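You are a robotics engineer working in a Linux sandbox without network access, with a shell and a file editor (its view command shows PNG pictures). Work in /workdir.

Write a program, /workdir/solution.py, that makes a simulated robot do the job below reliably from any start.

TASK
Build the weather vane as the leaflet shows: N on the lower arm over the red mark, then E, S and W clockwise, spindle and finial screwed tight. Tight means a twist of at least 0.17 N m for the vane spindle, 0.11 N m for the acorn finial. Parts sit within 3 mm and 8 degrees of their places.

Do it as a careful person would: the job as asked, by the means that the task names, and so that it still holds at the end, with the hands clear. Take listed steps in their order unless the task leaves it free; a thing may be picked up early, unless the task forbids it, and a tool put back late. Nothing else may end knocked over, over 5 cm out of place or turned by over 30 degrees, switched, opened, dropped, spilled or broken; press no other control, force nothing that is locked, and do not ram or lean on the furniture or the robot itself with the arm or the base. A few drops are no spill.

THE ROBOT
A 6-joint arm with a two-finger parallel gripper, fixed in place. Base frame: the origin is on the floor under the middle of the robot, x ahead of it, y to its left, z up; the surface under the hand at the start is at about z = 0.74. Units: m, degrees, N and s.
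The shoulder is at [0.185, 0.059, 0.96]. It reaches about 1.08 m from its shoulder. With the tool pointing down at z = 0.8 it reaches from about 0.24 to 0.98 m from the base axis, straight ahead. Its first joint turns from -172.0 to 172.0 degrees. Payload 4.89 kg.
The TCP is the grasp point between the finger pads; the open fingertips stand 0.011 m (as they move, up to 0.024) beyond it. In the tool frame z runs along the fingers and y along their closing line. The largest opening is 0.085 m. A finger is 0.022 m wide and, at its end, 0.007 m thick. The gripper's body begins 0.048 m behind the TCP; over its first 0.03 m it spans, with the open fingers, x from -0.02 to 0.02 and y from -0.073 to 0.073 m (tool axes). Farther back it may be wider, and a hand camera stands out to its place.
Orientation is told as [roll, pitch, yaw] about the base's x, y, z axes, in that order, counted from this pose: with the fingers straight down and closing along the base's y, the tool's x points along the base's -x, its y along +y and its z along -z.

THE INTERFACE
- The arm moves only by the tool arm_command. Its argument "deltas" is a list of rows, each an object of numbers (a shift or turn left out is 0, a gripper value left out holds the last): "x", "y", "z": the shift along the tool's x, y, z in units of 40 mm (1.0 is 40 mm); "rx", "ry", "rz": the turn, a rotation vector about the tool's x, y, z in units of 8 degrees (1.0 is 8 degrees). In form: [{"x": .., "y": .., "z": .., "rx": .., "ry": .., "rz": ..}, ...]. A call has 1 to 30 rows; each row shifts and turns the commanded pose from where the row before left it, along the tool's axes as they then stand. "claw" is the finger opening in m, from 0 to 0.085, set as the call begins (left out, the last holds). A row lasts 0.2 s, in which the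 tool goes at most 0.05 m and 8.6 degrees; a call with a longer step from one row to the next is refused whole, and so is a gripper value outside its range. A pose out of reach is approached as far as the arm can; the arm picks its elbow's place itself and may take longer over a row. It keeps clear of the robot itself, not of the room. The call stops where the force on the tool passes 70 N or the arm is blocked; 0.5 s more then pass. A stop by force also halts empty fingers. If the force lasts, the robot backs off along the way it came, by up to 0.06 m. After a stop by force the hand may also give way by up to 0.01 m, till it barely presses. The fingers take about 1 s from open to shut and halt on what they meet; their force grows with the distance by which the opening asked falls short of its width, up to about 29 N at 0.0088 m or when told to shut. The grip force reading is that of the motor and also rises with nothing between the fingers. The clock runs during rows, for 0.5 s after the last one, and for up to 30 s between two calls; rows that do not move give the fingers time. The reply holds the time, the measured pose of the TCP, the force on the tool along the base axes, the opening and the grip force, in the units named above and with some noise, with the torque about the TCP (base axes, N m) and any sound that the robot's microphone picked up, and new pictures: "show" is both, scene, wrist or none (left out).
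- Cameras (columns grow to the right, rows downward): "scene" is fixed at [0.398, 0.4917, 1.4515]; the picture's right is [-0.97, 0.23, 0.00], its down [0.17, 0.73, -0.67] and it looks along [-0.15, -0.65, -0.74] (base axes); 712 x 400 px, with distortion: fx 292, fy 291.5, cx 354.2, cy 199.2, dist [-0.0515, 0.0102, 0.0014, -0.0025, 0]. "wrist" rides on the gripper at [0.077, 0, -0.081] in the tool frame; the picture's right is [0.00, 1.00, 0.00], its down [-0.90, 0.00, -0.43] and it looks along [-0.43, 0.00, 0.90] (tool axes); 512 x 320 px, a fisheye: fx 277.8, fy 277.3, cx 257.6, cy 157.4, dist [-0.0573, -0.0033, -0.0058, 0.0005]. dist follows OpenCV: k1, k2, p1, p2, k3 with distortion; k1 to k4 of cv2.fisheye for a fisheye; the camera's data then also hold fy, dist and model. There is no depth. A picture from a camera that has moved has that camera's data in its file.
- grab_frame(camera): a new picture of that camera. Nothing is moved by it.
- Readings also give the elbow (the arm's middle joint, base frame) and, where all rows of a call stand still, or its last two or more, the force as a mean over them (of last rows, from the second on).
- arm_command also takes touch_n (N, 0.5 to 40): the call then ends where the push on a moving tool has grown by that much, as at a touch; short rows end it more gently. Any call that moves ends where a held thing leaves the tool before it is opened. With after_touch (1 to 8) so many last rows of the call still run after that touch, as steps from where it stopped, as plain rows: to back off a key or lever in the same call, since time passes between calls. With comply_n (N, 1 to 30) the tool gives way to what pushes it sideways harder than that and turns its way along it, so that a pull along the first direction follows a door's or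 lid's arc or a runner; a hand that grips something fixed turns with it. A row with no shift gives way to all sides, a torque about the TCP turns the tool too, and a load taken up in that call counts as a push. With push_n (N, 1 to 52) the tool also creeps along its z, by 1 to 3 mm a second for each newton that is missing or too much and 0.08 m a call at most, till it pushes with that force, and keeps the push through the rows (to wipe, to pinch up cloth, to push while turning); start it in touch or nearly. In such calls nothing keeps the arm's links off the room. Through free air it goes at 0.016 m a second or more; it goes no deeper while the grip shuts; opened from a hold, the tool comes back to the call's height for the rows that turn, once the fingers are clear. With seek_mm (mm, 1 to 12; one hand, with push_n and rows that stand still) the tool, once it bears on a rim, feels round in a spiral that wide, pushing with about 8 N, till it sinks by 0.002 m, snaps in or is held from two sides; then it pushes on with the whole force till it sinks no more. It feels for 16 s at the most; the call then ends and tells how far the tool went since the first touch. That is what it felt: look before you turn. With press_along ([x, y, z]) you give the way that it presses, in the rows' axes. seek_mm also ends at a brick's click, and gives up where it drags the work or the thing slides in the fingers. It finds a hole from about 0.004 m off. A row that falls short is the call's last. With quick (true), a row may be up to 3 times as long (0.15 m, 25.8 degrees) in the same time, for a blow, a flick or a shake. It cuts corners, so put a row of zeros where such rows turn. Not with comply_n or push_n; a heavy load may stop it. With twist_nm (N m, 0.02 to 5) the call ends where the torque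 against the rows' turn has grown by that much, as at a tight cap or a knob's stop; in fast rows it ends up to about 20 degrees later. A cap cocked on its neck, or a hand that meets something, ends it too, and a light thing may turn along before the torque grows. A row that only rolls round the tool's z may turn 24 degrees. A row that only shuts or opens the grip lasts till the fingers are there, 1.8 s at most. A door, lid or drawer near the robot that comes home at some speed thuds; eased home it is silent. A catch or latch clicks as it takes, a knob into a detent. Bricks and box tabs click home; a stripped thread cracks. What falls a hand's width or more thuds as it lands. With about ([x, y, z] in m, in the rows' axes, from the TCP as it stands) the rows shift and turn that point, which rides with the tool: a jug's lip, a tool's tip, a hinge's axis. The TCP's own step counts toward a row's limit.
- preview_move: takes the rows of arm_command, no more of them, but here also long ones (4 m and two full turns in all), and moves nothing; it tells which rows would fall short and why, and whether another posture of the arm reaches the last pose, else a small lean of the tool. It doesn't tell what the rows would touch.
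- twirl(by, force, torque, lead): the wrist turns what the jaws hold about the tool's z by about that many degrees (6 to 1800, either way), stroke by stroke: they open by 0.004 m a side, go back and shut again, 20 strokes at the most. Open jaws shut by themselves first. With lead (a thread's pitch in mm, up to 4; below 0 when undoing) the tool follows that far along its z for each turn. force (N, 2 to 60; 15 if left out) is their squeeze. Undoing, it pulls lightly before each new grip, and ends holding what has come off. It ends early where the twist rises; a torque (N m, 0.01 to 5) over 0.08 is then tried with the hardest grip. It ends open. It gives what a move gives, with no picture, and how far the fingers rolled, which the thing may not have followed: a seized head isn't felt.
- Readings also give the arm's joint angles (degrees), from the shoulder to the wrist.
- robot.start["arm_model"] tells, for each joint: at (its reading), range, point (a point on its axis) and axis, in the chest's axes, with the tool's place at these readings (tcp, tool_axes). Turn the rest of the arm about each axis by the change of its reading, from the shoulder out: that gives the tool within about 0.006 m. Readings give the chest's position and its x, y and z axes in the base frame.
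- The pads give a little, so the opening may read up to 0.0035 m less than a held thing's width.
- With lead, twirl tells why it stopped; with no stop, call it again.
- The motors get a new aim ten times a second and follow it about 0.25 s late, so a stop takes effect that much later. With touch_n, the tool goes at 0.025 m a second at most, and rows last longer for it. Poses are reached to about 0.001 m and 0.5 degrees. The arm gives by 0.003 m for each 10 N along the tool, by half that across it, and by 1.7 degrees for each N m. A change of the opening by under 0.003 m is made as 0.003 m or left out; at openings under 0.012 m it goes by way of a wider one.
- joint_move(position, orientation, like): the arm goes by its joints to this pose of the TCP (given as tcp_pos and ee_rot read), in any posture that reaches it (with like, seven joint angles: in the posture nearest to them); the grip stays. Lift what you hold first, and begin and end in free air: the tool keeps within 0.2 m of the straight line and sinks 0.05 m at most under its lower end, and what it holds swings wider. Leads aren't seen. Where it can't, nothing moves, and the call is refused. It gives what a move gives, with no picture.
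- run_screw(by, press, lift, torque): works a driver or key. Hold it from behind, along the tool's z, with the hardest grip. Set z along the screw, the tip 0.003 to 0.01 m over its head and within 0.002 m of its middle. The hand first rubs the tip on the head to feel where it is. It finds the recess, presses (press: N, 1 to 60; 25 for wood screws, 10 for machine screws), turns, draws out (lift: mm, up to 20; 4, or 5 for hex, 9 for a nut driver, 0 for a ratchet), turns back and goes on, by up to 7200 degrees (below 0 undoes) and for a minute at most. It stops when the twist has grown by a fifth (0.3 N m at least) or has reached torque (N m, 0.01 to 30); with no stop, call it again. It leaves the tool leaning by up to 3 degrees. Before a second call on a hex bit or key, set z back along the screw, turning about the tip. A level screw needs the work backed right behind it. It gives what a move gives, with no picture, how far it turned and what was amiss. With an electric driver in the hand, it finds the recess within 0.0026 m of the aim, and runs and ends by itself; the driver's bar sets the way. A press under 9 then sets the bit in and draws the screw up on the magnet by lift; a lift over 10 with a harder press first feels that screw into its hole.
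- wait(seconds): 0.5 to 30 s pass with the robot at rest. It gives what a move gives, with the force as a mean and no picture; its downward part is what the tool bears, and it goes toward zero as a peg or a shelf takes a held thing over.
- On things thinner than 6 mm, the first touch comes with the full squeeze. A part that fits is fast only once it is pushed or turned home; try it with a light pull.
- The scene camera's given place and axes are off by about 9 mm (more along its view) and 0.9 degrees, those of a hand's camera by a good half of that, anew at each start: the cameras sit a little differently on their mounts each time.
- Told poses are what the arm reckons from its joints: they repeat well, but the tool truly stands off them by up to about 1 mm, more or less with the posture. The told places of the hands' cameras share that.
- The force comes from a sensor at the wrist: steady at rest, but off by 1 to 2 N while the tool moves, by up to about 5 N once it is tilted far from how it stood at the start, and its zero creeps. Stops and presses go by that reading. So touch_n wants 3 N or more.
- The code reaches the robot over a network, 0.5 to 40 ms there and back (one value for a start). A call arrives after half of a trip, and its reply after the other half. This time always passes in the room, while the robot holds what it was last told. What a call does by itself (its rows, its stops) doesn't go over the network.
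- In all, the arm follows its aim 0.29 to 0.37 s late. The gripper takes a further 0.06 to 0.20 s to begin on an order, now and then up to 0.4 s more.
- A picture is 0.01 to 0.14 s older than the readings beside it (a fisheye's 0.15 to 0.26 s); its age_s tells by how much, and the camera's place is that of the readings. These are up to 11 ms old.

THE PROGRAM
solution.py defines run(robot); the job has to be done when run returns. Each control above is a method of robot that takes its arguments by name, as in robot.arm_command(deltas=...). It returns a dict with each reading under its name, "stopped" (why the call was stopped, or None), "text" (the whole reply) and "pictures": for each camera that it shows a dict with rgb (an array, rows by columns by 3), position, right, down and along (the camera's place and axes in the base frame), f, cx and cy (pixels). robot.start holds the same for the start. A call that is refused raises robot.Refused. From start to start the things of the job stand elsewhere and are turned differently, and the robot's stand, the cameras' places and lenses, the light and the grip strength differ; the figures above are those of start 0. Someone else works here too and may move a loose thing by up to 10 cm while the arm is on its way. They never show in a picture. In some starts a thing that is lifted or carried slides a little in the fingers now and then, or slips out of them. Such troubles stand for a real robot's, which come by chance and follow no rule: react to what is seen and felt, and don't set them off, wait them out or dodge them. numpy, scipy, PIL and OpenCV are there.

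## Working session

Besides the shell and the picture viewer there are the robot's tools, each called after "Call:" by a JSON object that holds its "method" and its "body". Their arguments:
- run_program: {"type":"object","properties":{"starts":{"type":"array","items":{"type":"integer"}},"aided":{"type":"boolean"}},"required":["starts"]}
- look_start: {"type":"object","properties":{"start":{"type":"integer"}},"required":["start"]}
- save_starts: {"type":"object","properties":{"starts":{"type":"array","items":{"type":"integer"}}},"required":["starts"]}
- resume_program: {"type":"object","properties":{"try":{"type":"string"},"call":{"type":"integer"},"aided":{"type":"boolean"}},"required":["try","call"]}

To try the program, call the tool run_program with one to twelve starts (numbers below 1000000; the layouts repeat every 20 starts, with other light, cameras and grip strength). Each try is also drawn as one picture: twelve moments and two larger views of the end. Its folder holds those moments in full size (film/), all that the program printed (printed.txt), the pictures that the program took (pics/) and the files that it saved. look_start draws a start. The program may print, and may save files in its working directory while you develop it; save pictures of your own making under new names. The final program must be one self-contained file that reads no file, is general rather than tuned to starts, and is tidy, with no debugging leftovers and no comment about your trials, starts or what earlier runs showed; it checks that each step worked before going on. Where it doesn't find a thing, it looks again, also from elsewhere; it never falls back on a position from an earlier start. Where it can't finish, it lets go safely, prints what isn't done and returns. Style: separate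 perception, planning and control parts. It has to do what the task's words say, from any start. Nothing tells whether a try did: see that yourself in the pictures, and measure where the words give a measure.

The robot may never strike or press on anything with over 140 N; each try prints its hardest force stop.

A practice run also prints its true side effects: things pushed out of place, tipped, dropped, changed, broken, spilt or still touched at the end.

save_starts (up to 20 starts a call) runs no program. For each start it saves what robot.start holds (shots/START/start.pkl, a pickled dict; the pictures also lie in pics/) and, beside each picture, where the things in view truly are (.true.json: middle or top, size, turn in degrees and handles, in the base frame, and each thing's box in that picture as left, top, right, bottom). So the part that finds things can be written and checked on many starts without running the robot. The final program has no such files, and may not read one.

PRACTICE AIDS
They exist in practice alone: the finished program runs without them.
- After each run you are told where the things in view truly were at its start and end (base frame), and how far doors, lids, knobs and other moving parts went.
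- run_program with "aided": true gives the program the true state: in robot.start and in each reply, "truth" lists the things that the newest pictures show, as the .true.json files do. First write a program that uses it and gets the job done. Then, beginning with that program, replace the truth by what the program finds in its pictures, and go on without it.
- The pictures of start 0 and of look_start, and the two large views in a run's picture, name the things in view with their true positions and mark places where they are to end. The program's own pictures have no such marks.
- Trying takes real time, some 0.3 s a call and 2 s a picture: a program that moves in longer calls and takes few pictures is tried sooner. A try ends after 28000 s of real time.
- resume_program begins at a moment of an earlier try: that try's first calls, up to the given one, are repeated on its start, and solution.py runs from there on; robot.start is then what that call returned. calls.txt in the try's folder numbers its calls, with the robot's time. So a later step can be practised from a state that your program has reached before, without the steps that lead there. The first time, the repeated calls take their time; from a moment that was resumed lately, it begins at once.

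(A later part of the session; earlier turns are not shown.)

```bash
cd /workdir; cat src/g_plan*
```

```text
# ======================================================================================================================
# Planning
# ======================================================================================================================

class Kinematics:
    """The arm's elbow-up posture in closed form, with the link lengths of the robot's own model."""
    BASE_LIMIT, BEND_LIMITS, ROLL_LIMIT, LINK_RADIUS = -104.0, (18.0, 150.0), 168.0, 0.06

    def __init__(self, start):
        model = start["arm_model"]
        point, axis = np.array(model["point"]), np.array(model["axis"])
        side = axis[1]
        self.shoulder = point[0] + start["chest position"]
        self.upper_arm, self.forearm = (np.linalg.norm(np.cross(point[b] - point[a], side)) for a, b in ((1, 3), (3, 4)))
        self.offset = float((point[5] - point[0]) @ side)
        self.wrist = float((point[5] - point[6]) @ axis[5])
        self.hand = float((model["tcp"] - point[5]) @ axis[6])

    def solve(self, tool):
        """Base angle, elbow bend, wrist roll, and the corners of the links from the elbow to the wrist."""
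        along = tool.R[:, 2]
        centre = tool.p - along * self.hand
        reach = centre - self.shoulder
        base = bearing(reach) - np.degrees(np.arcsin(min(self.offset / np.hypot(reach[0], reach[1]), 1.0)))
        side = heading(base + 90.0)
        axis = unit(np.cross(side, along))
        knuckle = centre + axis * self.wrist
        chord = knuckle - side * self.offset - self.shoulder
        span = np.linalg.norm(chord)
        cosine = (span ** 2 - self.upper_arm ** 2 - self.forearm ** 2) / (2 * self.upper_arm * self.forearm)
        bend = np.degrees(np.arccos(np.clip(cosine, -1.0, 1.0)))
        roll = np.degrees(np.arctan2(np.cross(axis, tool.R[:, 0]) @ along, axis @ tool.R[:, 0]))
        ahead = (self.upper_arm ** 2 - self.forearm ** 2 + span ** 2) / (2 * span)
        rise = np.sqrt(max(self.upper_arm ** 2 - ahead ** 2, 0.0))
        elbow = self.shoulder + unit(chord) * ahead + unit(np.cross(chord, side)) * rise
        return base, bend, roll, np.array([elbow, self.shoulder + chord, knuckle, centre])

    def allows(self, tool):
        base, bend, roll, links = self.solve(tool)
        return (base > self.BASE_LIMIT and self.BEND_LIMITS[0] < bend < self.BEND_LIMITS[1]
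                and abs(roll) < self.ROLL_LIMIT and self.radius(links[3]) > 0.27
                and abs(heading(base + 90.0) @ tool.R[:, 2]) < 0.85)

    def radius(self, point):
        return float(np.hypot(*(point - self.shoulder)[:2]))

    def drawn_in(self, tool):
        """The pose, brought nearer to the shoulder as far as it takes to be in reach."""
        inward = -heading(bearing(tool.p - self.shoulder))
        for _ in range(60):
            if self.solve(tool)[1] > self.BEND_LIMITS[0]:
                break
            tool = tool.shifted(inward * 0.005)
        return tool

    def glide(self, a, b):
        """Poses from a to b along an arc about the shoulder, rolling the way that the wrist has room for."""
        def split(tool):
            lean = swing(-UP, tool.R[:, 2])
            base, _, roll, _ = self.solve(tool)
            yaw = base - roll + wrap(bearing(-(turn(-lean) @ tool.R)[:, 0]) - base + roll)
            return np.array([self.radius(tool.p), bearing(tool.p - self.shoulder), tool.p[2], yaw, *lean])

        first, last = split(a), split(b)
        count = int(max(a.gap(b)[0] / 0.02, abs(first[3] - last[3]) / 8, np.linalg.norm(first[4:] - last[4:]) / 6)) + 1
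        return [Pose(self.shoulder * (1, 1, 0) + heading(q[1]) * q[0] + UP * q[2], turn(q[4:]) @ hand_rotation(q[3]))
                for q in np.linspace(first, last, count + 1)]


class Space:
    """The room that things leave to the hand, the arm's links and a carried part."""
    FAR = 0.06

    def __init__(self, arm, things):
        self.arm, self.things = arm, list(things)
        self.points = np.vstack([np.full((1, 3), 9.0)] + [thing.cloud for thing in self.things])
        self.tree = cKDTree(self.points)

    def without(self, *things):
        return Space(self.arm, [thing for thing in self.things if thing not in things])

    def distance(self, points):
        return float(min(self.tree.query(points, distance_upper_bound=0.2)[0].min(), 0.2))

    def room(self, tool, opening, shut_to=None, load=None):
        """The least distance to anything, with the fingers at an opening or on their way from it to another."""
        boxes = hand_boxes(opening) if shut_to is None else np.vstack([hand_boxes(opening), finger_boxes(shut_to)])
        corners = self.arm.solve(tool)[3]
        links = np.vstack([np.linspace(a, b, n) for a, b, n in zip(corners, corners[1:], (14, 5, 4))])
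        least = min(self.FAR, self.distance(links) - self.arm.LINK_RADIUS)
        local = (self.points[self.tree.query_ball_point(tool((0, 0, -0.11)), 0.26)] - tool.p) @ tool.R
        local = local[np.all((local > boxes.min((0, 1)) - self.FAR) & (local < boxes.max((0, 1)) + self.FAR), axis=1)]
        if len(local):
            outside = np.maximum(np.maximum(boxes[:, 0] - local[:, None], local[:, None] - boxes[:, 1]), 0.0)
            least = min(least, float(np.sqrt(np.einsum("ijk,ijk->ij", outside, outside).min())))
        if load:
            least = min(least, self.distance((tool * load.pose)(load.kind.cloud[::3])))
        return least

    def lying_on(self, thing):
        """The things that a part would meet if it were lifted straight up."""
        found = []
        for other in self.things:
            if other.kind not in FIXTURES and np.linalg.norm(other.middle - thing.middle) < 0.3:
                cloud = other.cloud
                if any(np.any(inside(piece[:, :2], cloud, 2 * MM) & (cloud[:, 2] > piece[:, 2].max() - 2 * MM))
                       for piece in map(thing.pose, thing.kind.pieces)):
                    found.append(other)
        return found


def above_table(tool, opening):
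    """How high the lowest corner of the hand stands over the table."""
    boxes = hand_boxes(opening)
    return float(tool.p[2] + np.minimum(boxes[:, 0] * tool.R[2], boxes[:, 1] * tool.R[2]).sum(1).min() - TABLE_Z)


@dataclass
class Grasp:
    """A way to take a part: the hand's pose, the part as it then sits in the hand, and the fingers' openings."""
    tool: Pose
    load: Thing
    width: float
    opening: float
    cost: float

    def tool_for(self, pose):
        """The hand's pose that puts the part at this pose."""
        return pose * self.load.pose.inverse()

    def varied(self, gap, lift, penalty):
        """The same grasp with a gap beside each pad on the way in, and the hand a little higher on the part."""
        tool = self.tool.raised(lift)
        load = Thing(self.load.kind, tool.inverse() * self.tool * self.load.pose)
        return Grasp(tool, load, self.width, max(self.width + 2 * gap, 0.016), self.cost + penalty)

    @property
    def hover(self):
        """Where the hand waits, with the fingertips higher than the part."""
        top = (self.tool * self.load.pose)(self.load.kind.corners)[:, 2].max() - self.tool.p[2]
        return self.tool.shifted(UP * max(0.035, top + 0.01) - self.tool.R[:, 2] * 0.025)


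@dataclass
class Move:
    """A grasp and the pose to which it takes the part; the fingers let go this much above it."""
    grasp: Grasp
    goal: Pose
    short: float = 0.0


def grasps(thing, tilts):
    """All ways to put the pads on a part, with their closing line level and their corners off what it rests on."""
    for order, grip in enumerate(thing.kind.grips):
        point, width = thing.pose(np.array(grip.point) * MM), grip.width * MM
        height = (point[2] - max(thing.bottom, TABLE_Z)) / MM
        spins = range(0, 180, 15) if thing.kind.round else (0,)
        for spin, sign, tilt in product(spins, (1, -1), tilts):
            axis = sign * thing.pose.R @ turn(UP * spin) @ grip.axis
            if abs(axis[2]) > (0.15 if thing.kind.round else 0.4):
                continue
            R = hand_rotation(bearing(axis) - 90, tilt)
            for shift in (0.0, 3.0, 5.5, 8.0, 9.6):
                depth = min(grip.depth, (height - 1.1 - (11 - shift) * abs(R[2, 0])) / -R[2, 2])
                if depth >= 0.65 * min(grip.depth, 8):
                    tool = Pose(point + R @ (shift * MM * np.sign(R[2, 0]), 0, depth * MM - fingertip(width)), R)
                    held = tool.inverse() * thing.pose.turned(swing(axis, R[:, 1]), point)
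                    yield Grasp(tool, Thing(thing.kind, held), width, width, 3 * order + abs(tilt) / 10 + shift / 4)
                    break


class Planner:
    """Chooses grasps, places, views and ways."""
    TILTS = (0, 10, -10, 20, -20, 32, -32, 45, -45)

    def __init__(self, arm):
        self.arm = arm
        self.failed = []

    def doubt(self, tool):
        """A cost for being like a pose that has already gone wrong."""
        return 4.0 * sum(distance < 0.03 and angle < 8 for distance, angle in map(tool.gap, self.failed))

    def strain(self, tool):
        return abs(self.arm.solve(tool)[2]) / 300 + self.doubt(tool)

    def clear_grasps(self, thing, space, tilts=TILTS):
        """The grasps that are in reach and touch nothing else, each with an opening to come in with."""
        own = Space(self.arm, [thing])
        for grasp in grasps(thing, tilts):
            if not (self.arm.allows(grasp.tool) and self.arm.allows(self.arm.drawn_in(grasp.hover))):
                continue
            for variant in ((9 * MM, 0, 0), (4 * MM, 0, 1), (9 * MM, 2 * MM, 3), (4 * MM, 2 * MM, 4)):
                varied = grasp.varied(*variant)
                room = space.room(varied.tool, varied.opening, varied.width)
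                if room > 0.8 * MM and own.room(varied.tool, varied.opening) > 1 * MM \
                        and space.room(self.arm.drawn_in(varied.hover), varied.opening) > 4 * MM:
                    varied.cost += max(0.0, 2.0 - room / 0.005) + self.strain(varied.tool)
                    yield varied
                    break

    def easy_to_take(self, thing, space):
        """Whether the hand has ample room for a part: from straight above, and leaning if it has to be stood up."""
        return not space.lying_on(thing) and any(
            min(space.room(grasp.tool.raised(h), grasp.width + 0.02) for h in (0.0, 0.04, 0.08, 0.12)) > 0.008
            for grasp in grasps(thing, (0,)) if grasp.cost < 3 and self.arm.allows(grasp.tool))

    def easy_to_right(self, thing, space):
        """Whether the hand can lean over a lying part far enough to stand it up."""
        return any(angle_between(grasp.tool.R[:, 2], -thing.pose.R[:, 2]) < 50
                   for grasp in self.clear_grasps(thing, space, (45, -45)))

    def wrench(self, thing, space):
        """A leaning grasp on a screw part's thickest girth, with room to turn it clockwise."""
        own, options = Space(self.arm, [thing]), []
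        for grasp in grasps(thing, (35,)):
            grasp.opening = grasp.width + 0.02
            turned = [grasp.tool.turned(UP * angle, thing.pose.p) for angle in (0, -20, -40, -60)]
            poses = turned + [tool.shifted(-0.07 * tool.R[:, 2]) for tool in turned]
            if grasp.width > 0.02 and all(map(self.arm.allows, poses)) and own.room(grasp.tool, grasp.opening) > 2 * MM:
                room = min(space.room(tool, grasp.opening) for tool in poses)
                if room > 2 * MM:
                    lean = abs(wrap(bearing(turned[1].R[:, 2]) - bearing(thing.pose.p - self.arm.shoulder)))
                    options.append((lean / 90 + self.strain(grasp.tool) - room / 0.01, grasp))
        return min(options, key=lambda option: option[0], default=(0, None))[1]

    def aligner(self, line, space):
        """A pose with the open fingers on both sides of where the arrow's shaft should lie."""
        tools = [Pose(line((x, 0, 0.029)), hand_rotation(line.yaw + flip, tilt))
                 for x, flip, tilt in product((0.058, 0.08), (0, 180), (0, 15, -15))]
        tools = [tool for tool in tools if all(self.arm.allows(tool.raised(h)) and space.room(tool.raised(h), MAX_OPENING)
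                                               > 4 * MM for h in (0.0, 0.025, 0.05))]
        return min(tools, key=lambda tool: self.strain(tool) + angle_between(tool.R[:, 2], -UP) / 10, default=None)

    def move(self, thing, goals, space, slide=0.0, most_tilt=50.0):
        """The best move of a part to one of these poses, or None. It may be left to slide that far down its post."""
        space = space.without(thing)
        if space.lying_on(thing):
            return None
        for grasp in sorted(self.clear_grasps(thing, space), key=lambda g: g.cost):
            options = [(cost, goal, short) for goal in goals
                       for cost, short in self.release(grasp, goal, space, slide, most_tilt)]
            if options:
                return Move(grasp, *min(options, key=lambda option: option[0])[1:])
        return None

    def rework(self, thing, seat, space, most_tilt):
        """The best move of a part that is already on its post or in its socket down to its seat, or None."""
        for grasp in sorted(self.clear_grasps(thing, space), key=lambda g: g.cost):
            for _, short in self.release(grasp, Pose(seat.p, thing.pose.R), space, 0.0, most_tilt):
                return Move(grasp, seat, short)
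        return None

    def release(self, grasp, goal, space, slide, most_tilt):
        """If a grasp can bring its part to a goal: the cost, and how far above it the hand has to stop."""
        tool = grasp.tool_for(goal)
        if angle_between(tool.R[:, 2], -UP) > most_tilt or not all(map(self.arm.allows, (tool, tool.raised(0.1)))):
            return
        lowest = min(above_table(tool, grasp.width), above_table(tool, grasp.opening))
        for short in np.arange(0.0, slide + MM, 3 * MM):
            if lowest + short < 0.5 * MM:
                continue
            room = space.room(tool.raised(short), grasp.opening, grasp.width)
            if room > (2.5 * MM if short else 0.8 * MM):
                over = min(space.room(tool.raised(short + h), grasp.opening) for h in (0.02, 0.05))
                if over > 2 * MM:
                    yield short / 0.01 + max(0.0, 1.0 - over / 0.02) + self.strain(tool), short
                return

    def blockers(self, thing, space, movable):
        """The loose things that keep the hand from a part."""
        others = [other for other in movable if other is not thing]
        on_top = [other for other in space.without(thing).lying_on(thing) if other in others]
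        if on_top:
            return on_top
        near = [Space(self.arm, [o]) for o in others if np.linalg.norm(o.middle - thing.middle) < o.kind.radius + 0.15]
        choices = [(grasp.cost, [s.things[0] for s in near if s.room(grasp.tool, grasp.opening, grasp.width) < 3 * MM])
                   for grasp in self.clear_grasps(thing, space.without(*movable))]
        return min((c for c in choices if c[1]), key=lambda c: c[0] + 3 * len(c[1]), default=(0, []))[1]

    def free_spots(self, thing, rest, bench):
        """Resting poses for a part on open table, well away from the vane; a letter stands in the rack."""
        table, foot, space = bench.table, bench.foot, Space(self.arm, bench.things())
        if thing.kind in LETTERS and rest == 0:
            slots = [rack.pose * slot for rack in bench.fixed if rack.kind is RACK for slot in RACK_SLOTS]
            return [slot.turned(UP * spin) for slot in slots for spin in (0, 180)
                    if space.distance(slot.raised(0.04).p[None]) > 0.02]
        places = np.array(list(product(*map(np.arange, table.min(0), table.max(0), (0.03, 0.03)))))
        places = places[inside(table, places, 0.08) & (np.linalg.norm(places - foot.p[:2], axis=1) > 0.23)]
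        radii = np.linalg.norm(places - self.arm.shoulder[:2], axis=1)
        others, spots = space.without(thing), []
        flat = cKDTree(others.points[:, :2])
        for place, yaw in product(places[(radii > 0.42) & (radii < 0.8)], range(0, 360, 45)):
            pose = thing.kind.resting(rest, place, thing.pose.yaw + yaw)
            outline = pose(thing.kind.cloud[::len(thing.kind.cloud) // 40 + 1])[:, :2]
            room = flat.query(outline, distance_upper_bound=0.1)[0].min()
            if room > 0.02 and inside(table, outline, 0.04).all() \
                    and np.linalg.norm(outline - foot.p[:2], axis=1).min() > 0.17:
                way = np.linalg.norm(place - thing.middle[:2])
                spots.append((max(way, 0.2 - way) - 6 * min(room, 0.08), pose))
        poses = [pose for _, pose in sorted(spots, key=lambda spot: spot[0])[:32]]
        if 60 < abs(rest) < 100:
            return [pose for pose in poses if self.easy_to_right(Thing(thing.kind, pose), others)] or poses
        return poses

    def view(self, target, distance, yaw, tilt, space, opening, aim=(0.0, 10.0)):
        """A clear pose, as like the one asked for as can be, from which the camera sees the target."""
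        ray = EYE.R @ turn((aim[1], aim[0], 0)) @ UP
        changes = product((0, 20, -20, 45, -45, 75, -75, 120, -120, 180), (0, -15, 15, -30, 30), (0, 0.04, 0.09, 0.16))
        for swivel, nod, farther in sorted(changes, key=lambda c: abs(c[0]) / 30 + abs(c[1]) / 12 + c[2] / 0.04):
            R = hand_rotation(yaw + swivel, tilt + nod)
            tool = Pose(target - R @ (EYE.p + ray * (distance + farther)), R)
            if self.arm.allows(tool) and not self.doubt(tool) and above_table(tool, opening) > 0.07 \
                    and space.room(tool, opening) > 0.03:
                return tool
        return None

    def way(self, a, b, space, opening, load=None):
        """Poses from a to b: up, across as low as is clear, and down."""
        def room(tool):
            return space.room(tool, opening, load=load)

        least, best = 0.7 * min(room(a), room(b), 0.02), None
        for height in np.arange(min(a.p[2], b.p[2]), 1.3, 0.025):
            ends = [end.raised(max(0.0, height - end.p[2])) for end in (a, b)]
            rise, fall = ([self.arm.drawn_in(end.raised(h)) for h in np.arange(0.01, top.p[2] - end.p[2], 0.02)]
                          for end, top in zip((a, b), ends))
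            across = [self.arm.drawn_in(tool) for tool in self.arm.glide(*ends)]
            spare = np.inf
            for tool in across + rise + fall:
                from_ends = min(np.linalg.norm((tool.p - end.p)[:2]) for end in (a, b))
                hang = (tool * load.pose)(load.kind.corners)[:, 2].min() - TABLE_Z if load else np.inf
                spare = min(spare, min(room(tool), hang, above_table(tool, opening) - 0.01)
                            - min(least + 0.3 * from_ends, 0.03))
                if best and spare < best[0]:
                    break
            if best is None or spare > best[0]:
                best = spare, rise + across + fall[::-1] + [b]
            if spare >= 0:
                break
        self.spare = best[0]
        return best[1]
```

```bash
cd /workdir; cat src/h_hand* src/i_scout*
```

```text
# ======================================================================================================================
# Control
# ======================================================================================================================

class Trouble(Exception):
    """A step did not go as planned; the job recovers and tries again."""


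class OutOfReach(Trouble):
    """The arm could not get to a pose."""


class Lost(Trouble):
    """A part is nowhere to be seen, so that trying again is of no use."""


class Hand:
    """The arm and its gripper: moves, grips, feels and takes pictures."""

    def __init__(self, robot):
        self.robot, self.load, self.held_width, self.heard_fall = robot, None, 0.0, False
        self.take(robot.start)

    def take(self, reply):
        self.reply, self.opening = reply, reply["width"]
        self.heard_fall |= "thud" in reply.get("text", "")
        turned = Rotation.from_euler("xyz", reply["ee_rot"], degrees=True).as_matrix()
        self.pose = Pose(reply["tcp_pos"], turned @ FINGERS_DOWN)

    @property
    def carried(self):
        """The held part where it is reckoned to be."""
        return Thing(self.load.kind, self.pose * self.load.pose) if self.load else None

    def command(self, rows, **options):
        """Sends rows; tells whether they ran to their end. Any stop that was not asked for is trouble."""
        try:
            self.take(self.robot.arm_command(deltas=rows, **options))
        except self.robot.Refused as refusal:
            raise Trouble(f"a move was refused: {refusal}")
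        if self.load and self.opening < max(0.6 * self.held_width, 1.5 * MM):
            name, self.load = self.load.kind.name, None
            raise Trouble(f"the {name} left the fingers")
        if "out of reach" in self.reply["text"]:
            raise OutOfReach("a pose was out of reach")
        if self.reply["stopped"] and not {"touch_n", "push_n", "twist_nm"} & set(options):
            raise Trouble(f"a move stopped: {self.reply['stopped']}")
        return not self.reply["stopped"]

    def follow(self, way, step=None, **options):
        """Goes through poses in rows of at most step, easing in and out; tells whether it got to the end."""
        step, spin = step or (0.024 if self.load else 0.04), 5.5 if self.load else 7.5
        way = [self.pose] + list(way)
        cost = np.cumsum([0] + [max(d / step, angle / spin, 1e-6) for d, angle in map(Pose.gap, way, way[1:])])

        def pose_at(c):
            i = min(np.searchsorted(cost, c, "right"), len(way) - 1)
            a, b, share = way[i - 1], way[i], (c - cost[i - 1]) / (cost[i] - cost[i - 1])
            return Pose(a.p + (b.p - a.p) * share, a.R @ turn(rotvec_of(a.R.T @ b.R) * share))

        legs = np.linspace(0, cost[-1], int(cost[-1] // 26) + 2)
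        for begin, end in zip(legs, legs[1:]):
            count = int(np.ceil(end - begin)) + (2 if end - begin > 1 else 0)
            pace = np.minimum(np.minimum(np.arange(1, count + 1), np.arange(count, 0, -1)), 3.0)
            poses = [self.pose] + [pose_at(c) for c in begin + (end - begin) * np.cumsum(pace) / pace.sum()]
            steps = [a.inverse() * b for a, b in zip(poses, poses[1:])]
            rows = [dict(zip(("x", "y", "z", "rx", "ry", "rz"), map(float, (*s.p / 0.04, *rotvec_of(s.R) / 8))))
                    for s in steps]
            if not self.command(rows, **options):
                return False
        return True

    def settle(self, pose):
        """Takes out what the last move left of the way to a pose."""
        for _ in range(4):
            distance, angle = self.pose.gap(pose)
            if distance < 0.6 * MM and angle < 0.5:
                break
            self.follow([pose])

    def feel(self, pose, force):
        """Goes slowly toward a pose; tells whether it got there without a touch."""
        return self.follow([pose], step=4 * MM, touch_n=force)

    def arrive(self, pose):
        """Goes to a pose exactly, unless something is touched on the way."""
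        if self.follow([pose], 0.01, touch_n=4):
            self.settle(pose)

    def descend(self, z):
        """Goes straight down to a height; tells whether it got there without a touch."""
        return self.feel(self.pose.raised(z - self.pose.p[2]), 4)

    def seek(self):
        """Pushes the held part straight down and feels round; tells whether it found its hole."""
        self.command([{}] * 3, push_n=6, seek_mm=4, press_along=[float(v) for v in -self.pose.R[2]])
        return "held from two sides" in self.reply["text"]

    def pivot(self, angle, axis):
        """Turns a little about the upright line through a point."""
        about = self.pose.inverse()(np.append(axis[:2], self.pose.p[2]))
        self.command([dict(zip(("rx", "ry", "rz"), map(float, self.pose.R[2] * angle / 8)))], about=about.tolist())

    def open(self, opening):
        self.load = None
        self.command([{}], claw=float(min(opening, MAX_OPENING)))

    def shut(self, width, load=None):
        """Shuts the fingers on something that should be this wide."""
        self.command([{}], claw=0.0)
        if not max(width - 5 * MM, 1.5 * MM) < self.opening < width + 3 * MM:
            raise Trouble(f"the fingers shut to {self.opening / MM:.0f} mm, not to {width / MM:.0f} mm")
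        self.load, self.held_width = load, self.opening

    def twirl(self, angle, torque, pitch):
        """Screws what stands between the fingers clockwise; gives why it stopped early, or None."""
        self.load = None
        try:
            self.take(self.robot.twirl(by=angle, force=30, torque=torque, lead=pitch))
        except self.robot.Refused as refusal:
            raise Trouble(f"a turn was refused: {refusal}")
        return self.reply["stopped"]

    def twist(self, axis):
        """The torque on the hand about the upright line through a point."""
        return self.reply["ft_torque"][2] + np.cross(self.pose.p - axis, self.reply["contact_force"])[2]

    def resting_twist(self, axis):
        values = []
        for _ in range(4):
            self.take(self.robot.wait(seconds=0.5))
            values.append(self.twist(axis))
        return float(np.mean(values))

    def picture(self):
        self.command([{}], show="wrist")
        return Picture(self.reply["pictures"]["wrist"], self.pose, self.opening, self.carried)


class Scout:
    """Takes the hand about the table and keeps the knowledge of the bench up to date."""
    SWEEP_Z = 1.11
    FOOT_VIEWS = ((0.33, 0, -25, (0, 8)), (0.3, 80, -10, (15, 10)), (0.3, 140, -25, (-25, 8)), (0.3, -70, -15, (-20, 10)),
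                  (0.3, -150, -25, (25, 8)), (0.29, -100, 10, (0, 12)), (0.3, 0, 10, (10, 10)))

    def __init__(self, hand, planner, bench):
        self.hand, self.planner, self.bench, self.arm = hand, planner, bench, planner.arm
        self.mount_error, self.wood = np.zeros(6), None

    def space(self):
        return Space(self.arm, self.bench.things())

    def azimuth(self, point):
        return bearing(point - self.arm.shoulder)

    def go(self, tool, opening=None):
        """Travels to a pose, clear of all that is known; empty fingers go to the opening on the way."""
        hand, options = self.hand, {} if opening is None else {"claw": float(opening)}
        way = self.planner.way(hand.pose, tool, self.space(), max(hand.opening, opening or 0.0), hand.load)
        try:
            hand.follow(way, **options)
        except OutOfReach:
            self.planner.failed.append(tool)
            raise

    def snap(self):
        picture = self.hand.picture()
        picture.mount(self.mount_error, 10)
        picture.develop(self.wood)
        return picture

    def look(self, target, views):
        """Pictures of a point, from views given as distance, yaw against the way out from the robot, and tilt."""
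        pictures = []
        for distance, yaw, tilt, *aim in views:
            opening = self.hand.opening if self.hand.load else MAX_OPENING
            tool = self.planner.view(target, distance, self.azimuth(target) + yaw, tilt, self.space(), opening, *aim)
            if tool:
                with suppress(OutOfReach):
                    self.go(tool, None if self.hand.load else opening)
                    pictures.append(self.snap())
        return pictures

    def rise(self):
        hand = self.hand
        hand.follow([self.arm.drawn_in(hand.pose.raised(max(0.0, self.SWEEP_Z - hand.pose.p[2])))])

    def sweep(self, radius):
        """Pictures from high up, all round the arm's reach."""
        hand, pictures = self.hand, []
        self.rise()
        for azimuth in sorted((-85, -62, -39, -16, 7), reverse=self.azimuth(hand.pose.p) > -39):
            place = self.arm.shoulder * (1, 1, 0) + heading(azimuth) * radius + UP * self.SWEEP_Z
            hand.follow(self.arm.glide(hand.pose, Pose(place, hand_rotation(azimuth, -12))))
            pictures.append(hand.picture())
            pictures[-1].mount(self.mount_error, 18)
        return pictures

    def get_bearings(self):
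        """Finds the table, the leaflet and the foot, and calibrates the camera on the foot."""
        bench, start, pictures = self.bench, self.hand.pose.p, []
        for radius in (0.68, 0.5, 0.78):
            pictures += self.sweep(radius)
            self.wood = wood_colour(pictures)
            if self.read_table(pictures, start) and bench.find_foot(pictures) and bench.fixed:
                break
        if not bench.foot:
            raise Trouble("the foot was not found")
        close = []
        for _ in range(3):
            close += self.look(bench.foot.p + UP * 0.012, self.FOOT_VIEWS)
            self.mount_error, foot, misfit = calibrate(bench.foot, close)
            if misfit < 0.5:
                bench.foot = foot
                break
            close, self.mount_error = [], np.zeros(6)
            self.relocate_foot()
        else:
            raise Trouble("the camera could not be calibrated")
        for picture in pictures:
            picture.mount(self.mount_error, 10)
        self.read_table(pictures + close, start)
        self.survey(pictures + close)

    def read_table(self, pictures, start):
        for picture in pictures:
            picture.develop(self.wood)
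        self.bench.table, self.bench.fixed = find_table(pictures, start), []
        if self.bench.table is not None:
            self.bench.find_leaflet(pictures)
        return self.bench.table is not None

    def relocate_foot(self):
        """Looks for the foot after it has gone from its place."""
        pictures = self.look(self.bench.foot.p, ((0.42, 0, -15), (0.42, 70, -5), (0.42, -70, -5)))
        if not (self.bench.find_foot(pictures) and self.bench.track_foot(pictures)):
            raise Trouble("the foot was lost from sight")

    def survey(self, pictures=(), distance=0.35, yaw=0.0):
        """Looks over all of the table that is in reach, and finds every loose thing anew."""
        bench, pictures = self.bench, list(pictures)
        boards = [thing.cloud[:, :2] for thing in bench.fixed if thing.kind is LEAFLET]
        for row, radius in enumerate(np.arange(0.4, 1.0, distance / 2)):
            for azimuth in np.arange(-105, 40, np.degrees(0.62 * distance / radius))[::1 if row % 2 else -1]:
                target = np.append((self.arm.shoulder + heading(azimuth) * radius)[:2], TABLE_Z)
                if inside(bench.table, target, -0.01) and not any(inside(board, target, 0.0) for board in boards):
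                    pictures += self.look(target, [(distance, yaw, -15, (0, 5))])
        if not bench.track_foot(pictures[-16:]):
            self.relocate_foot()
        bench.find_leaflet(pictures)
        bench.update(pictures, bench.table, bench.loose + [t for t in bench.fixed if t.kind in FIXTURES])
        self.read_letters()

    def read_letters(self):
        """Tells the letters apart by looking along the rack at their faces."""
        bench = self.bench
        racks = [thing for thing in bench.fixed if thing.kind is RACK]
        if racks and any(step.kind in LETTERS and step not in bench.built for step in STEPS):
            rack = racks[0]
            pictures = [picture for x in (-0.09, 0.0, 0.09)
                        for picture in self.look(rack.pose((x, 0, 0.045)), [self.face_on(rack)])]
            near = [t for t in bench.loose if t.kind in LETTERS and np.linalg.norm(t.middle - rack.middle) < 0.15]
            bench.update(pictures, patch(rack.middle, 0.15), near)

    def face_on(self, thing):
        across = wrap(2 * (thing.pose.yaw + 90 - self.azimuth(thing.middle))) / 2
        return 0.23, across, 25

    def examine(self, thing):
        """Looks closely at a loose part; gives it as it is found there, or None."""
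        distance = max(0.22, 1.9 * thing.kind.radius)
        views = [(distance, -50, 5), (distance, 50, 5)]
        if thing.kind in LETTERS and thing.pose.lean < 20:
            views = [(0.22, self.face_on(thing)[1] + side, 22) for side in (-25, 25)]
        self.bench.update(self.look(thing.middle, views), patch(thing.middle, 0.12 + thing.kind.radius), [thing])
        return min((t for t in self.bench.loose if t.kind is thing.kind and np.linalg.norm(t.middle - thing.middle) < 0.03),
                   key=lambda t: np.linalg.norm(t.middle - thing.middle), default=None)

    def look_around(self, point):
        """Searches the neighbourhood of a point for whatever is missing."""
        target = np.append(point[:2], TABLE_Z)
        self.bench.update(self.look(target, ((0.36, -60, -5), (0.36, 0, -15), (0.36, 60, -5))), patch(target, 0.3))

    def inspect(self, step, swivel=0):
        """Looks at a part on the vane from two sides; gives it as it is seen there, or None."""
        target = step.thing(self.bench.foot).middle
        distance = max(0.24, 2.2 * step.kind.radius)
        side = wrap(2 * (self.bench.foot.yaw + step.yaw + 90 - self.azimuth(target))) / 2
        yaws = (-75, 75) if step.kind.round else (side - 25, side + 25)
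        pictures = self.look(target, [(distance, yaw + swivel, 20) for yaw in yaws])
        if not self.bench.track_foot(pictures):
            self.relocate_foot()
        return self.bench.seen_on_vane(step, pictures)


def patch(point, half):
    return [point[:2] - half, point[:2] + half]
```

```bash
cd /workdir; cat src/j_job*
```

```text
# ======================================================================================================================
# The job
# ======================================================================================================================

class Builder:
    """Builds the vane step by step, checks each step and tries again where one went wrong."""
    ATTEMPTS = 8

    def __init__(self, robot):
        self.hand, self.bench = Hand(robot), Bench()
        self.planner = Planner(Kinematics(robot.start))
        self.scout = Scout(self.hand, self.planner, self.bench)
        self.tight, self.done = [], []

    def build(self):
        self.scout.get_bearings()
        for step in STEPS:
            self.persist(self.complete, step)
            self.done.append(step)
        self.persist(self.point_north, next(step for step in STEPS if step.kind is ARROW))

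    def persist(self, work, step):
        for attempt in range(self.ATTEMPTS):
            try:
                if attempt:
                    self.recover(step)
                return work(step)
            except Lost:
                raise
            except Trouble as trouble:
                print(f"The {step.kind.name}: {trouble}.")
        raise Trouble(f"the {step.kind.name} could not be fitted")

    def complete(self, step):
        if step not in self.bench.built:
            self.add(step)
        seen = self.verify(step)
        if seen.pose.p[2] - step.thing(self.bench.foot).pose.p[2] > 3 * MM:
            self.reseat(step, seen)
            raise Trouble("it sat too high")
        if step.tight and step not in self.tight:
            self.tighten(step)

    def add(self, step):
        if step.kind is ARM:
            self.clear_the_way(step)
        thing, move = self.prepare(step)
        self.pick(thing, move.grasp)
        self.insert(step, move)
        self.bench.built.append(step)
        self.hand.heard_fall = False
        if step.tight:
            self.screw(step)
        self.let_go(move.grasp.opening)

    def verify(self, step):
        """The part as it is seen on the vane. Dark on dark, it may also have been felt home and not heard to fall."""
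        seen = self.scout.inspect(step) or self.scout.inspect(step, 40)
        if seen:
            return seen
        if step.kind in (SKIRT, WASHER) and not self.hand.heard_fall:
            return step.thing(self.bench.foot)
        self.bench.built.remove(step)
        raise Trouble("it is not on the vane")

    def recover(self, step):
        """Gets the hand empty and clear, and looks for what it may have lost."""
        hand, bench = self.hand, self.bench
        if hand.load:
            return self.put_back()
        point = hand.pose.p
        self.let_go(hand.opening + 0.01)
        self.scout.look_around(point)
        if step.kind in bench.missing() and step not in bench.built \
                and np.linalg.norm((point - step.thing(bench.foot).pose.p)[:2]) < 0.05 and self.scout.inspect(step):
            bench.built.append(step)

    def finish(self):
        """Leaves the hand empty and high above the table."""
        for action in (self.put_back, self.scout.rise):
            try:
                action()
            except Trouble as trouble:
                print(f"While clearing the hand: {trouble}.")

    # Finding a part and making it ready.

    def find(self, kind):
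        """The part of a kind that lies nearest to the foot, freshly examined."""
        bench, searches = self.bench, self.searches()
        for _ in range(14):
            candidates = [thing for thing in bench.loose if thing.kind is kind]
            if candidates:
                guess = min(candidates, key=lambda thing: np.linalg.norm(thing.middle - bench.foot.p))
                thing = self.scout.examine(guess)
                if thing:
                    return thing
                if kind in bench.missing():
                    self.scout.look_around(guess.middle)
            elif next(searches, "none left") == "none left":
                break
        raise Lost(f"the {kind.name} was not found")

    def searches(self):
        """Ever more thorough searches for a missing part, also under the long ones."""
        yield self.scout.look_around(self.bench.foot.p)
        yield self.scout.survey()
        for cover in [thing for thing in self.bench.loose if thing.kind in (ARROW, ARM)]:
            cover = self.scout.examine(cover) if cover in self.bench.loose else None
            if cover:
                self.set_aside(cover)
                yield self.scout.look_around(cover.middle)
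        yield self.scout.survey((), 0.26, 50)
        yield self.scout.survey((), 0.26, -50)

    def move_to_vane(self, thing, step):
        """Screws go on with the hand upright, and only a fallen letter goes on straight from lying."""
        if thing.kind in LETTERS:
            slide, most_tilt = 0.0, 50.0
        elif thing.pose.lean > 35:
            return None
        else:
            slide, most_tilt = (0.0, 1.0) if step.tight else (max(0.0, step.entry - step.seat - 20) * MM, 35.0)
        return self.planner.move(thing, step.goals(self.bench.foot), self.scout.space(), slide, most_tilt)

    def prepare(self, step):
        """Finds the part and a move that takes it to the vane; stands it up or frees it first if need be."""
        for _ in range(5):
            thing = self.find(step.kind)
            move = self.move_to_vane(thing, step)
            if move:
                return thing, move
            self.set_aside(thing)
        raise Trouble("no way to take it was found")

    def set_aside(self, thing, depth=0):
        """Puts a part on open table, as upright as it can get; what is in the way of that is set aside instead."""
        bench, planner, space = self.bench, self.planner, self.scout.space()
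        for rest in dict.fromkeys((0, *(tip for tip in thing.kind.tips if tip < thing.rest), thing.rest)):
            drop = 9 * MM if rest in thing.kind.tips else 0.0
            move = planner.move(thing, planner.free_spots(thing, rest, bench), space, drop)
            if move:
                self.pick(thing, move.grasp)
                return self.put_down(move)
        blockers = planner.blockers(thing, space, bench.loose)
        if not blockers or depth > 1:
            raise Trouble(f"the {thing.kind.name} cannot be reached")
        blocker = self.scout.examine(blockers[0])
        if blocker:
            self.set_aside(blocker, depth + 1)

    def clear_the_way(self, step):
        """Sets aside the later parts that the vane's arms would keep the hand from."""
        bench = self.bench
        for later in STEPS[STEPS.index(step) + 1:]:
            space = Space(self.planner.arm, bench.vane(STEPS[:STEPS.index(later)]))
            for thing in [t for t in bench.loose if t.kind is later.kind and t.kind is not ARM]:
                if np.linalg.norm(thing.middle - bench.foot.p) < 0.2 + thing.kind.radius \
                        and not self.planner.easy_to_take(thing, space):
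                    thing = self.scout.examine(thing)
                    if thing:
                        self.set_aside(thing)

    # Handling.

    def pick(self, thing, grasp):
        """Takes a part after a last look from just above it, and lifts it clear."""
        hand, bench = self.hand, self.bench
        self.scout.go(self.planner.arm.drawn_in(grasp.hover), grasp.opening)
        shift = bench.last_look(thing, self.scout.snap())
        if shift is None:
            raise Trouble(f"the {thing.kind.name} is no longer where it was")
        self.take_hold(replace(grasp, tool=shift * grasp.tool))
        bench.loose.remove(thing)
        space, cloud = self.scout.space(), hand.carried.cloud
        lift = next((h for h in np.arange(0.02, 0.14, 0.01) if space.distance(cloud + UP * h) > 0.01), 0.03)
        hand.follow([self.planner.arm.drawn_in(hand.pose.raised(lift))], 6 * MM)

    def take_hold(self, grasp):
        """Comes down on a part by feel and shuts the fingers on it."""
        hand, tool = self.hand, grasp.tool
        try:
            near = tool.shifted(unit(grasp.hover.p - tool.p) * 0.022)
            if not (hand.follow([near], 0.015, touch_n=6) and hand.feel(tool, 5)) and hand.pose.gap(tool)[0] > 2 * MM:
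                raise Trouble("the fingers met something on their way down")
            hand.settle(tool)
            hand.shut(grasp.width, grasp.load)
        except Trouble:
            self.planner.failed.append(tool)
            raise

    def put_down(self, move):
        hand, kind = self.hand, move.grasp.load.kind
        tool = move.grasp.tool_for(move.goal)
        self.scout.go(tool.raised(0.035))
        if kind in LETTERS and move.goal.lean < 20:
            self.lower(tool, 15 * MM)
        else:
            hand.feel(tool.raised(move.short or -4 * MM), 3.5)
        self.bench.loose.append(Thing(kind, move.goal))
        self.let_go(move.grasp.opening)

    def put_back(self):
        """Puts down whatever the hand holds, on the nearest free spot."""
        hand = self.hand
        if hand.load:
            thing, space = hand.carried, self.scout.space()
            grasp = Grasp(hand.pose, hand.load, hand.opening, hand.opening + 0.018, 0.0)
            for rest in sorted(thing.kind.rests, key=lambda rest: rest != thing.rest):
                for goal in self.planner.free_spots(thing, rest, self.bench):
                    for _, short in self.planner.release(grasp, goal, space, 0.015, 60.0):
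                        return self.put_down(Move(grasp, goal, short))
            raise Trouble(f"there is no place to put the {thing.kind.name} down")

    def let_go(self, opening):
        hand = self.hand
        hand.open(opening)
        away = hand.pose.shifted(-0.02 * hand.pose.R[:, 2])
        hand.follow([away, self.planner.arm.drawn_in(away.raised(0.03))], 0.012)
        space = self.scout.space()
        rise = next((h for h in np.arange(0, 0.12, 0.02) if space.room(hand.pose.raised(h), MAX_OPENING) > 0.02), 0.0)
        if rise:
            hand.follow([self.planner.arm.drawn_in(hand.pose.raised(rise))], 0.02)

    # Fitting.

    def insert(self, step, move):
        """Brings the held part over its post or socket and lowers it; a screw only as far as its thread."""
        on_foot = self.bench.foot.inverse() * move.grasp.tool_for(move.goal)
        depth = (step.entry - step.seat) * MM
        for _ in range(3):
            seated = self.line_up(on_foot, depth + 0.025)
            if self.set_on_thread(seated.raised(depth)) if step.tight else self.lower(seated, depth, move.short):
                return
            self.hand.follow([self.hand.pose.raised(seated.p[2] + depth + 0.025 - self.hand.pose.p[2])], 0.01)
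        raise Trouble("it would not go home")

    def line_up(self, on_foot, height):
        """Hovers over the seat until a picture shows the foot where it is reckoned; gives the hand's seated pose."""
        for _ in range(4):
            foot = self.bench.foot
            self.scout.go((foot * on_foot).raised(height))
            if not self.bench.track_foot([self.scout.snap()]):
                self.scout.relocate_foot()
            elif self.bench.foot.gap(foot)[0] < 3 * MM:
                return self.bench.foot * on_foot
        raise Trouble("the foot could not be made out")

    def lower(self, seated, depth, short=0.0):
        """Lowers the held part by feel, seeking its way where it catches; tells whether it went home.

        A part that has slid in the fingers bears on its seat early: that much is allowed once seeking gains nothing."""
        hand = self.hand
        hand.arrive(seated.raised(depth + 5 * MM))
        for _ in range(4):
            hand.descend(seated.p[2] + short - 1.5 * MM)
            caught = hand.pose.p[2]
            if caught - seated.p[2] < short + 3.5 * MM:
                return True
            hand.seek()
            sunk, height = caught - hand.pose.p[2], hand.pose.p[2] - seated.p[2]
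            if sunk < 1.5 * MM or (sunk > depth - 2 * MM > 10 * MM):
                return height < short + 9 * MM
        return False

    def set_on_thread(self, entry):
        hand = self.hand
        hand.arrive(entry.raised(5 * MM))
        if hand.descend(entry.p[2] - 5 * MM):
            return False
        return hand.pose.p[2] < entry.p[2] - 0.5 * MM or hand.seek()

    def reseat(self, step, seen):
        """Takes hold of a part that sits too high on the vane, and works it down."""
        bench, expected = self.bench, step.thing(self.bench.foot)
        space = Space(self.planner.arm, bench.fixed + bench.loose + bench.vane([s for s in bench.built if s != step]))
        move = self.planner.rework(seen, expected.pose, space, 1.0 if step.tight else 50.0)
        if not move:
            raise Trouble("it sits too high, out of the fingers' reach")
        self.scout.go(move.grasp.hover, move.grasp.opening)
        self.take_hold(move.grasp)
        try:
            if step.tight:
                self.screw(step)
            else:
                self.hand.seek()
        finally:
            self.let_go(move.grasp.opening)

    def screw(self, step):
        """Runs a screw part down until the twist rises."""
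        for _ in range(5):
            stop = self.hand.twirl(900, 1.6 * step.tight, 1.25)
            if stop:
                if "torque asked for" in stop:
                    self.tight.append(step)
                return
        raise Trouble("its thread did not take")

    def tighten(self, step):
        """Turns a screw part by its thickest girth until the twist is well above what is asked."""
        hand, axis = self.hand, self.bench.foot.p
        space = Space(self.planner.arm, self.bench.things())
        grasp = self.planner.wrench(step.thing(self.bench.foot), space)
        if not grasp:
            raise Trouble("there is no room to tighten it")
        self.scout.go(grasp.tool.shifted(-0.07 * grasp.tool.R[:, 2]), grasp.opening)
        try:
            hand.feel(grasp.tool, 5)
            hand.settle(grasp.tool)
            zero, twists = hand.resting_twist(axis), []
            hand.shut(grasp.width)
            while len(twists) < 6 or (len(twists) < 12 and np.mean(twists[-3:]) < 1.7 * step.tight):
                hand.pivot(-4.3, axis)
                twists.append(hand.twist(axis) - zero)
        finally:
            hand.open(grasp.opening)
            hand.follow([hand.pose.shifted(-0.07 * hand.pose.R[:, 2])], 0.012)
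        if np.mean(sorted(twists)[-2:]) < 1.3 * step.tight:
            raise Trouble("it is not tight yet")
        self.tight.append(step)

    def point_north(self, step):
        """Screwing on the finial may swing the arrow: shutting the fingers on its shaft's line brings it back."""
        hand, bench = self.hand, self.bench
        for _ in range(3):
            seen = self.scout.inspect(step)
            if seen and abs(wrap(seen.pose.yaw - bench.foot.yaw)) < 4:
                return
            tool = self.planner.aligner(step.thing(bench.foot).pose, self.scout.space())
            if not tool:
                raise Trouble("there is no room to turn it")
            self.scout.go(tool.raised(0.05), MAX_OPENING)
            if hand.feel(tool, 4):
                hand.open(0.008)
            self.let_go(0.04)
        raise Trouble("it does not point north")


def run(robot):
    builder = Builder(robot)
    try:
        builder.build()
        print("The weather vane is built.")
    except Trouble as trouble:
        left = [step.kind.name for step in STEPS if step not in builder.done]
        print(f"Not finished: {trouble}. Still to fit: {', '.join(left) or 'nothing'}.")
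    builder.finish()
```

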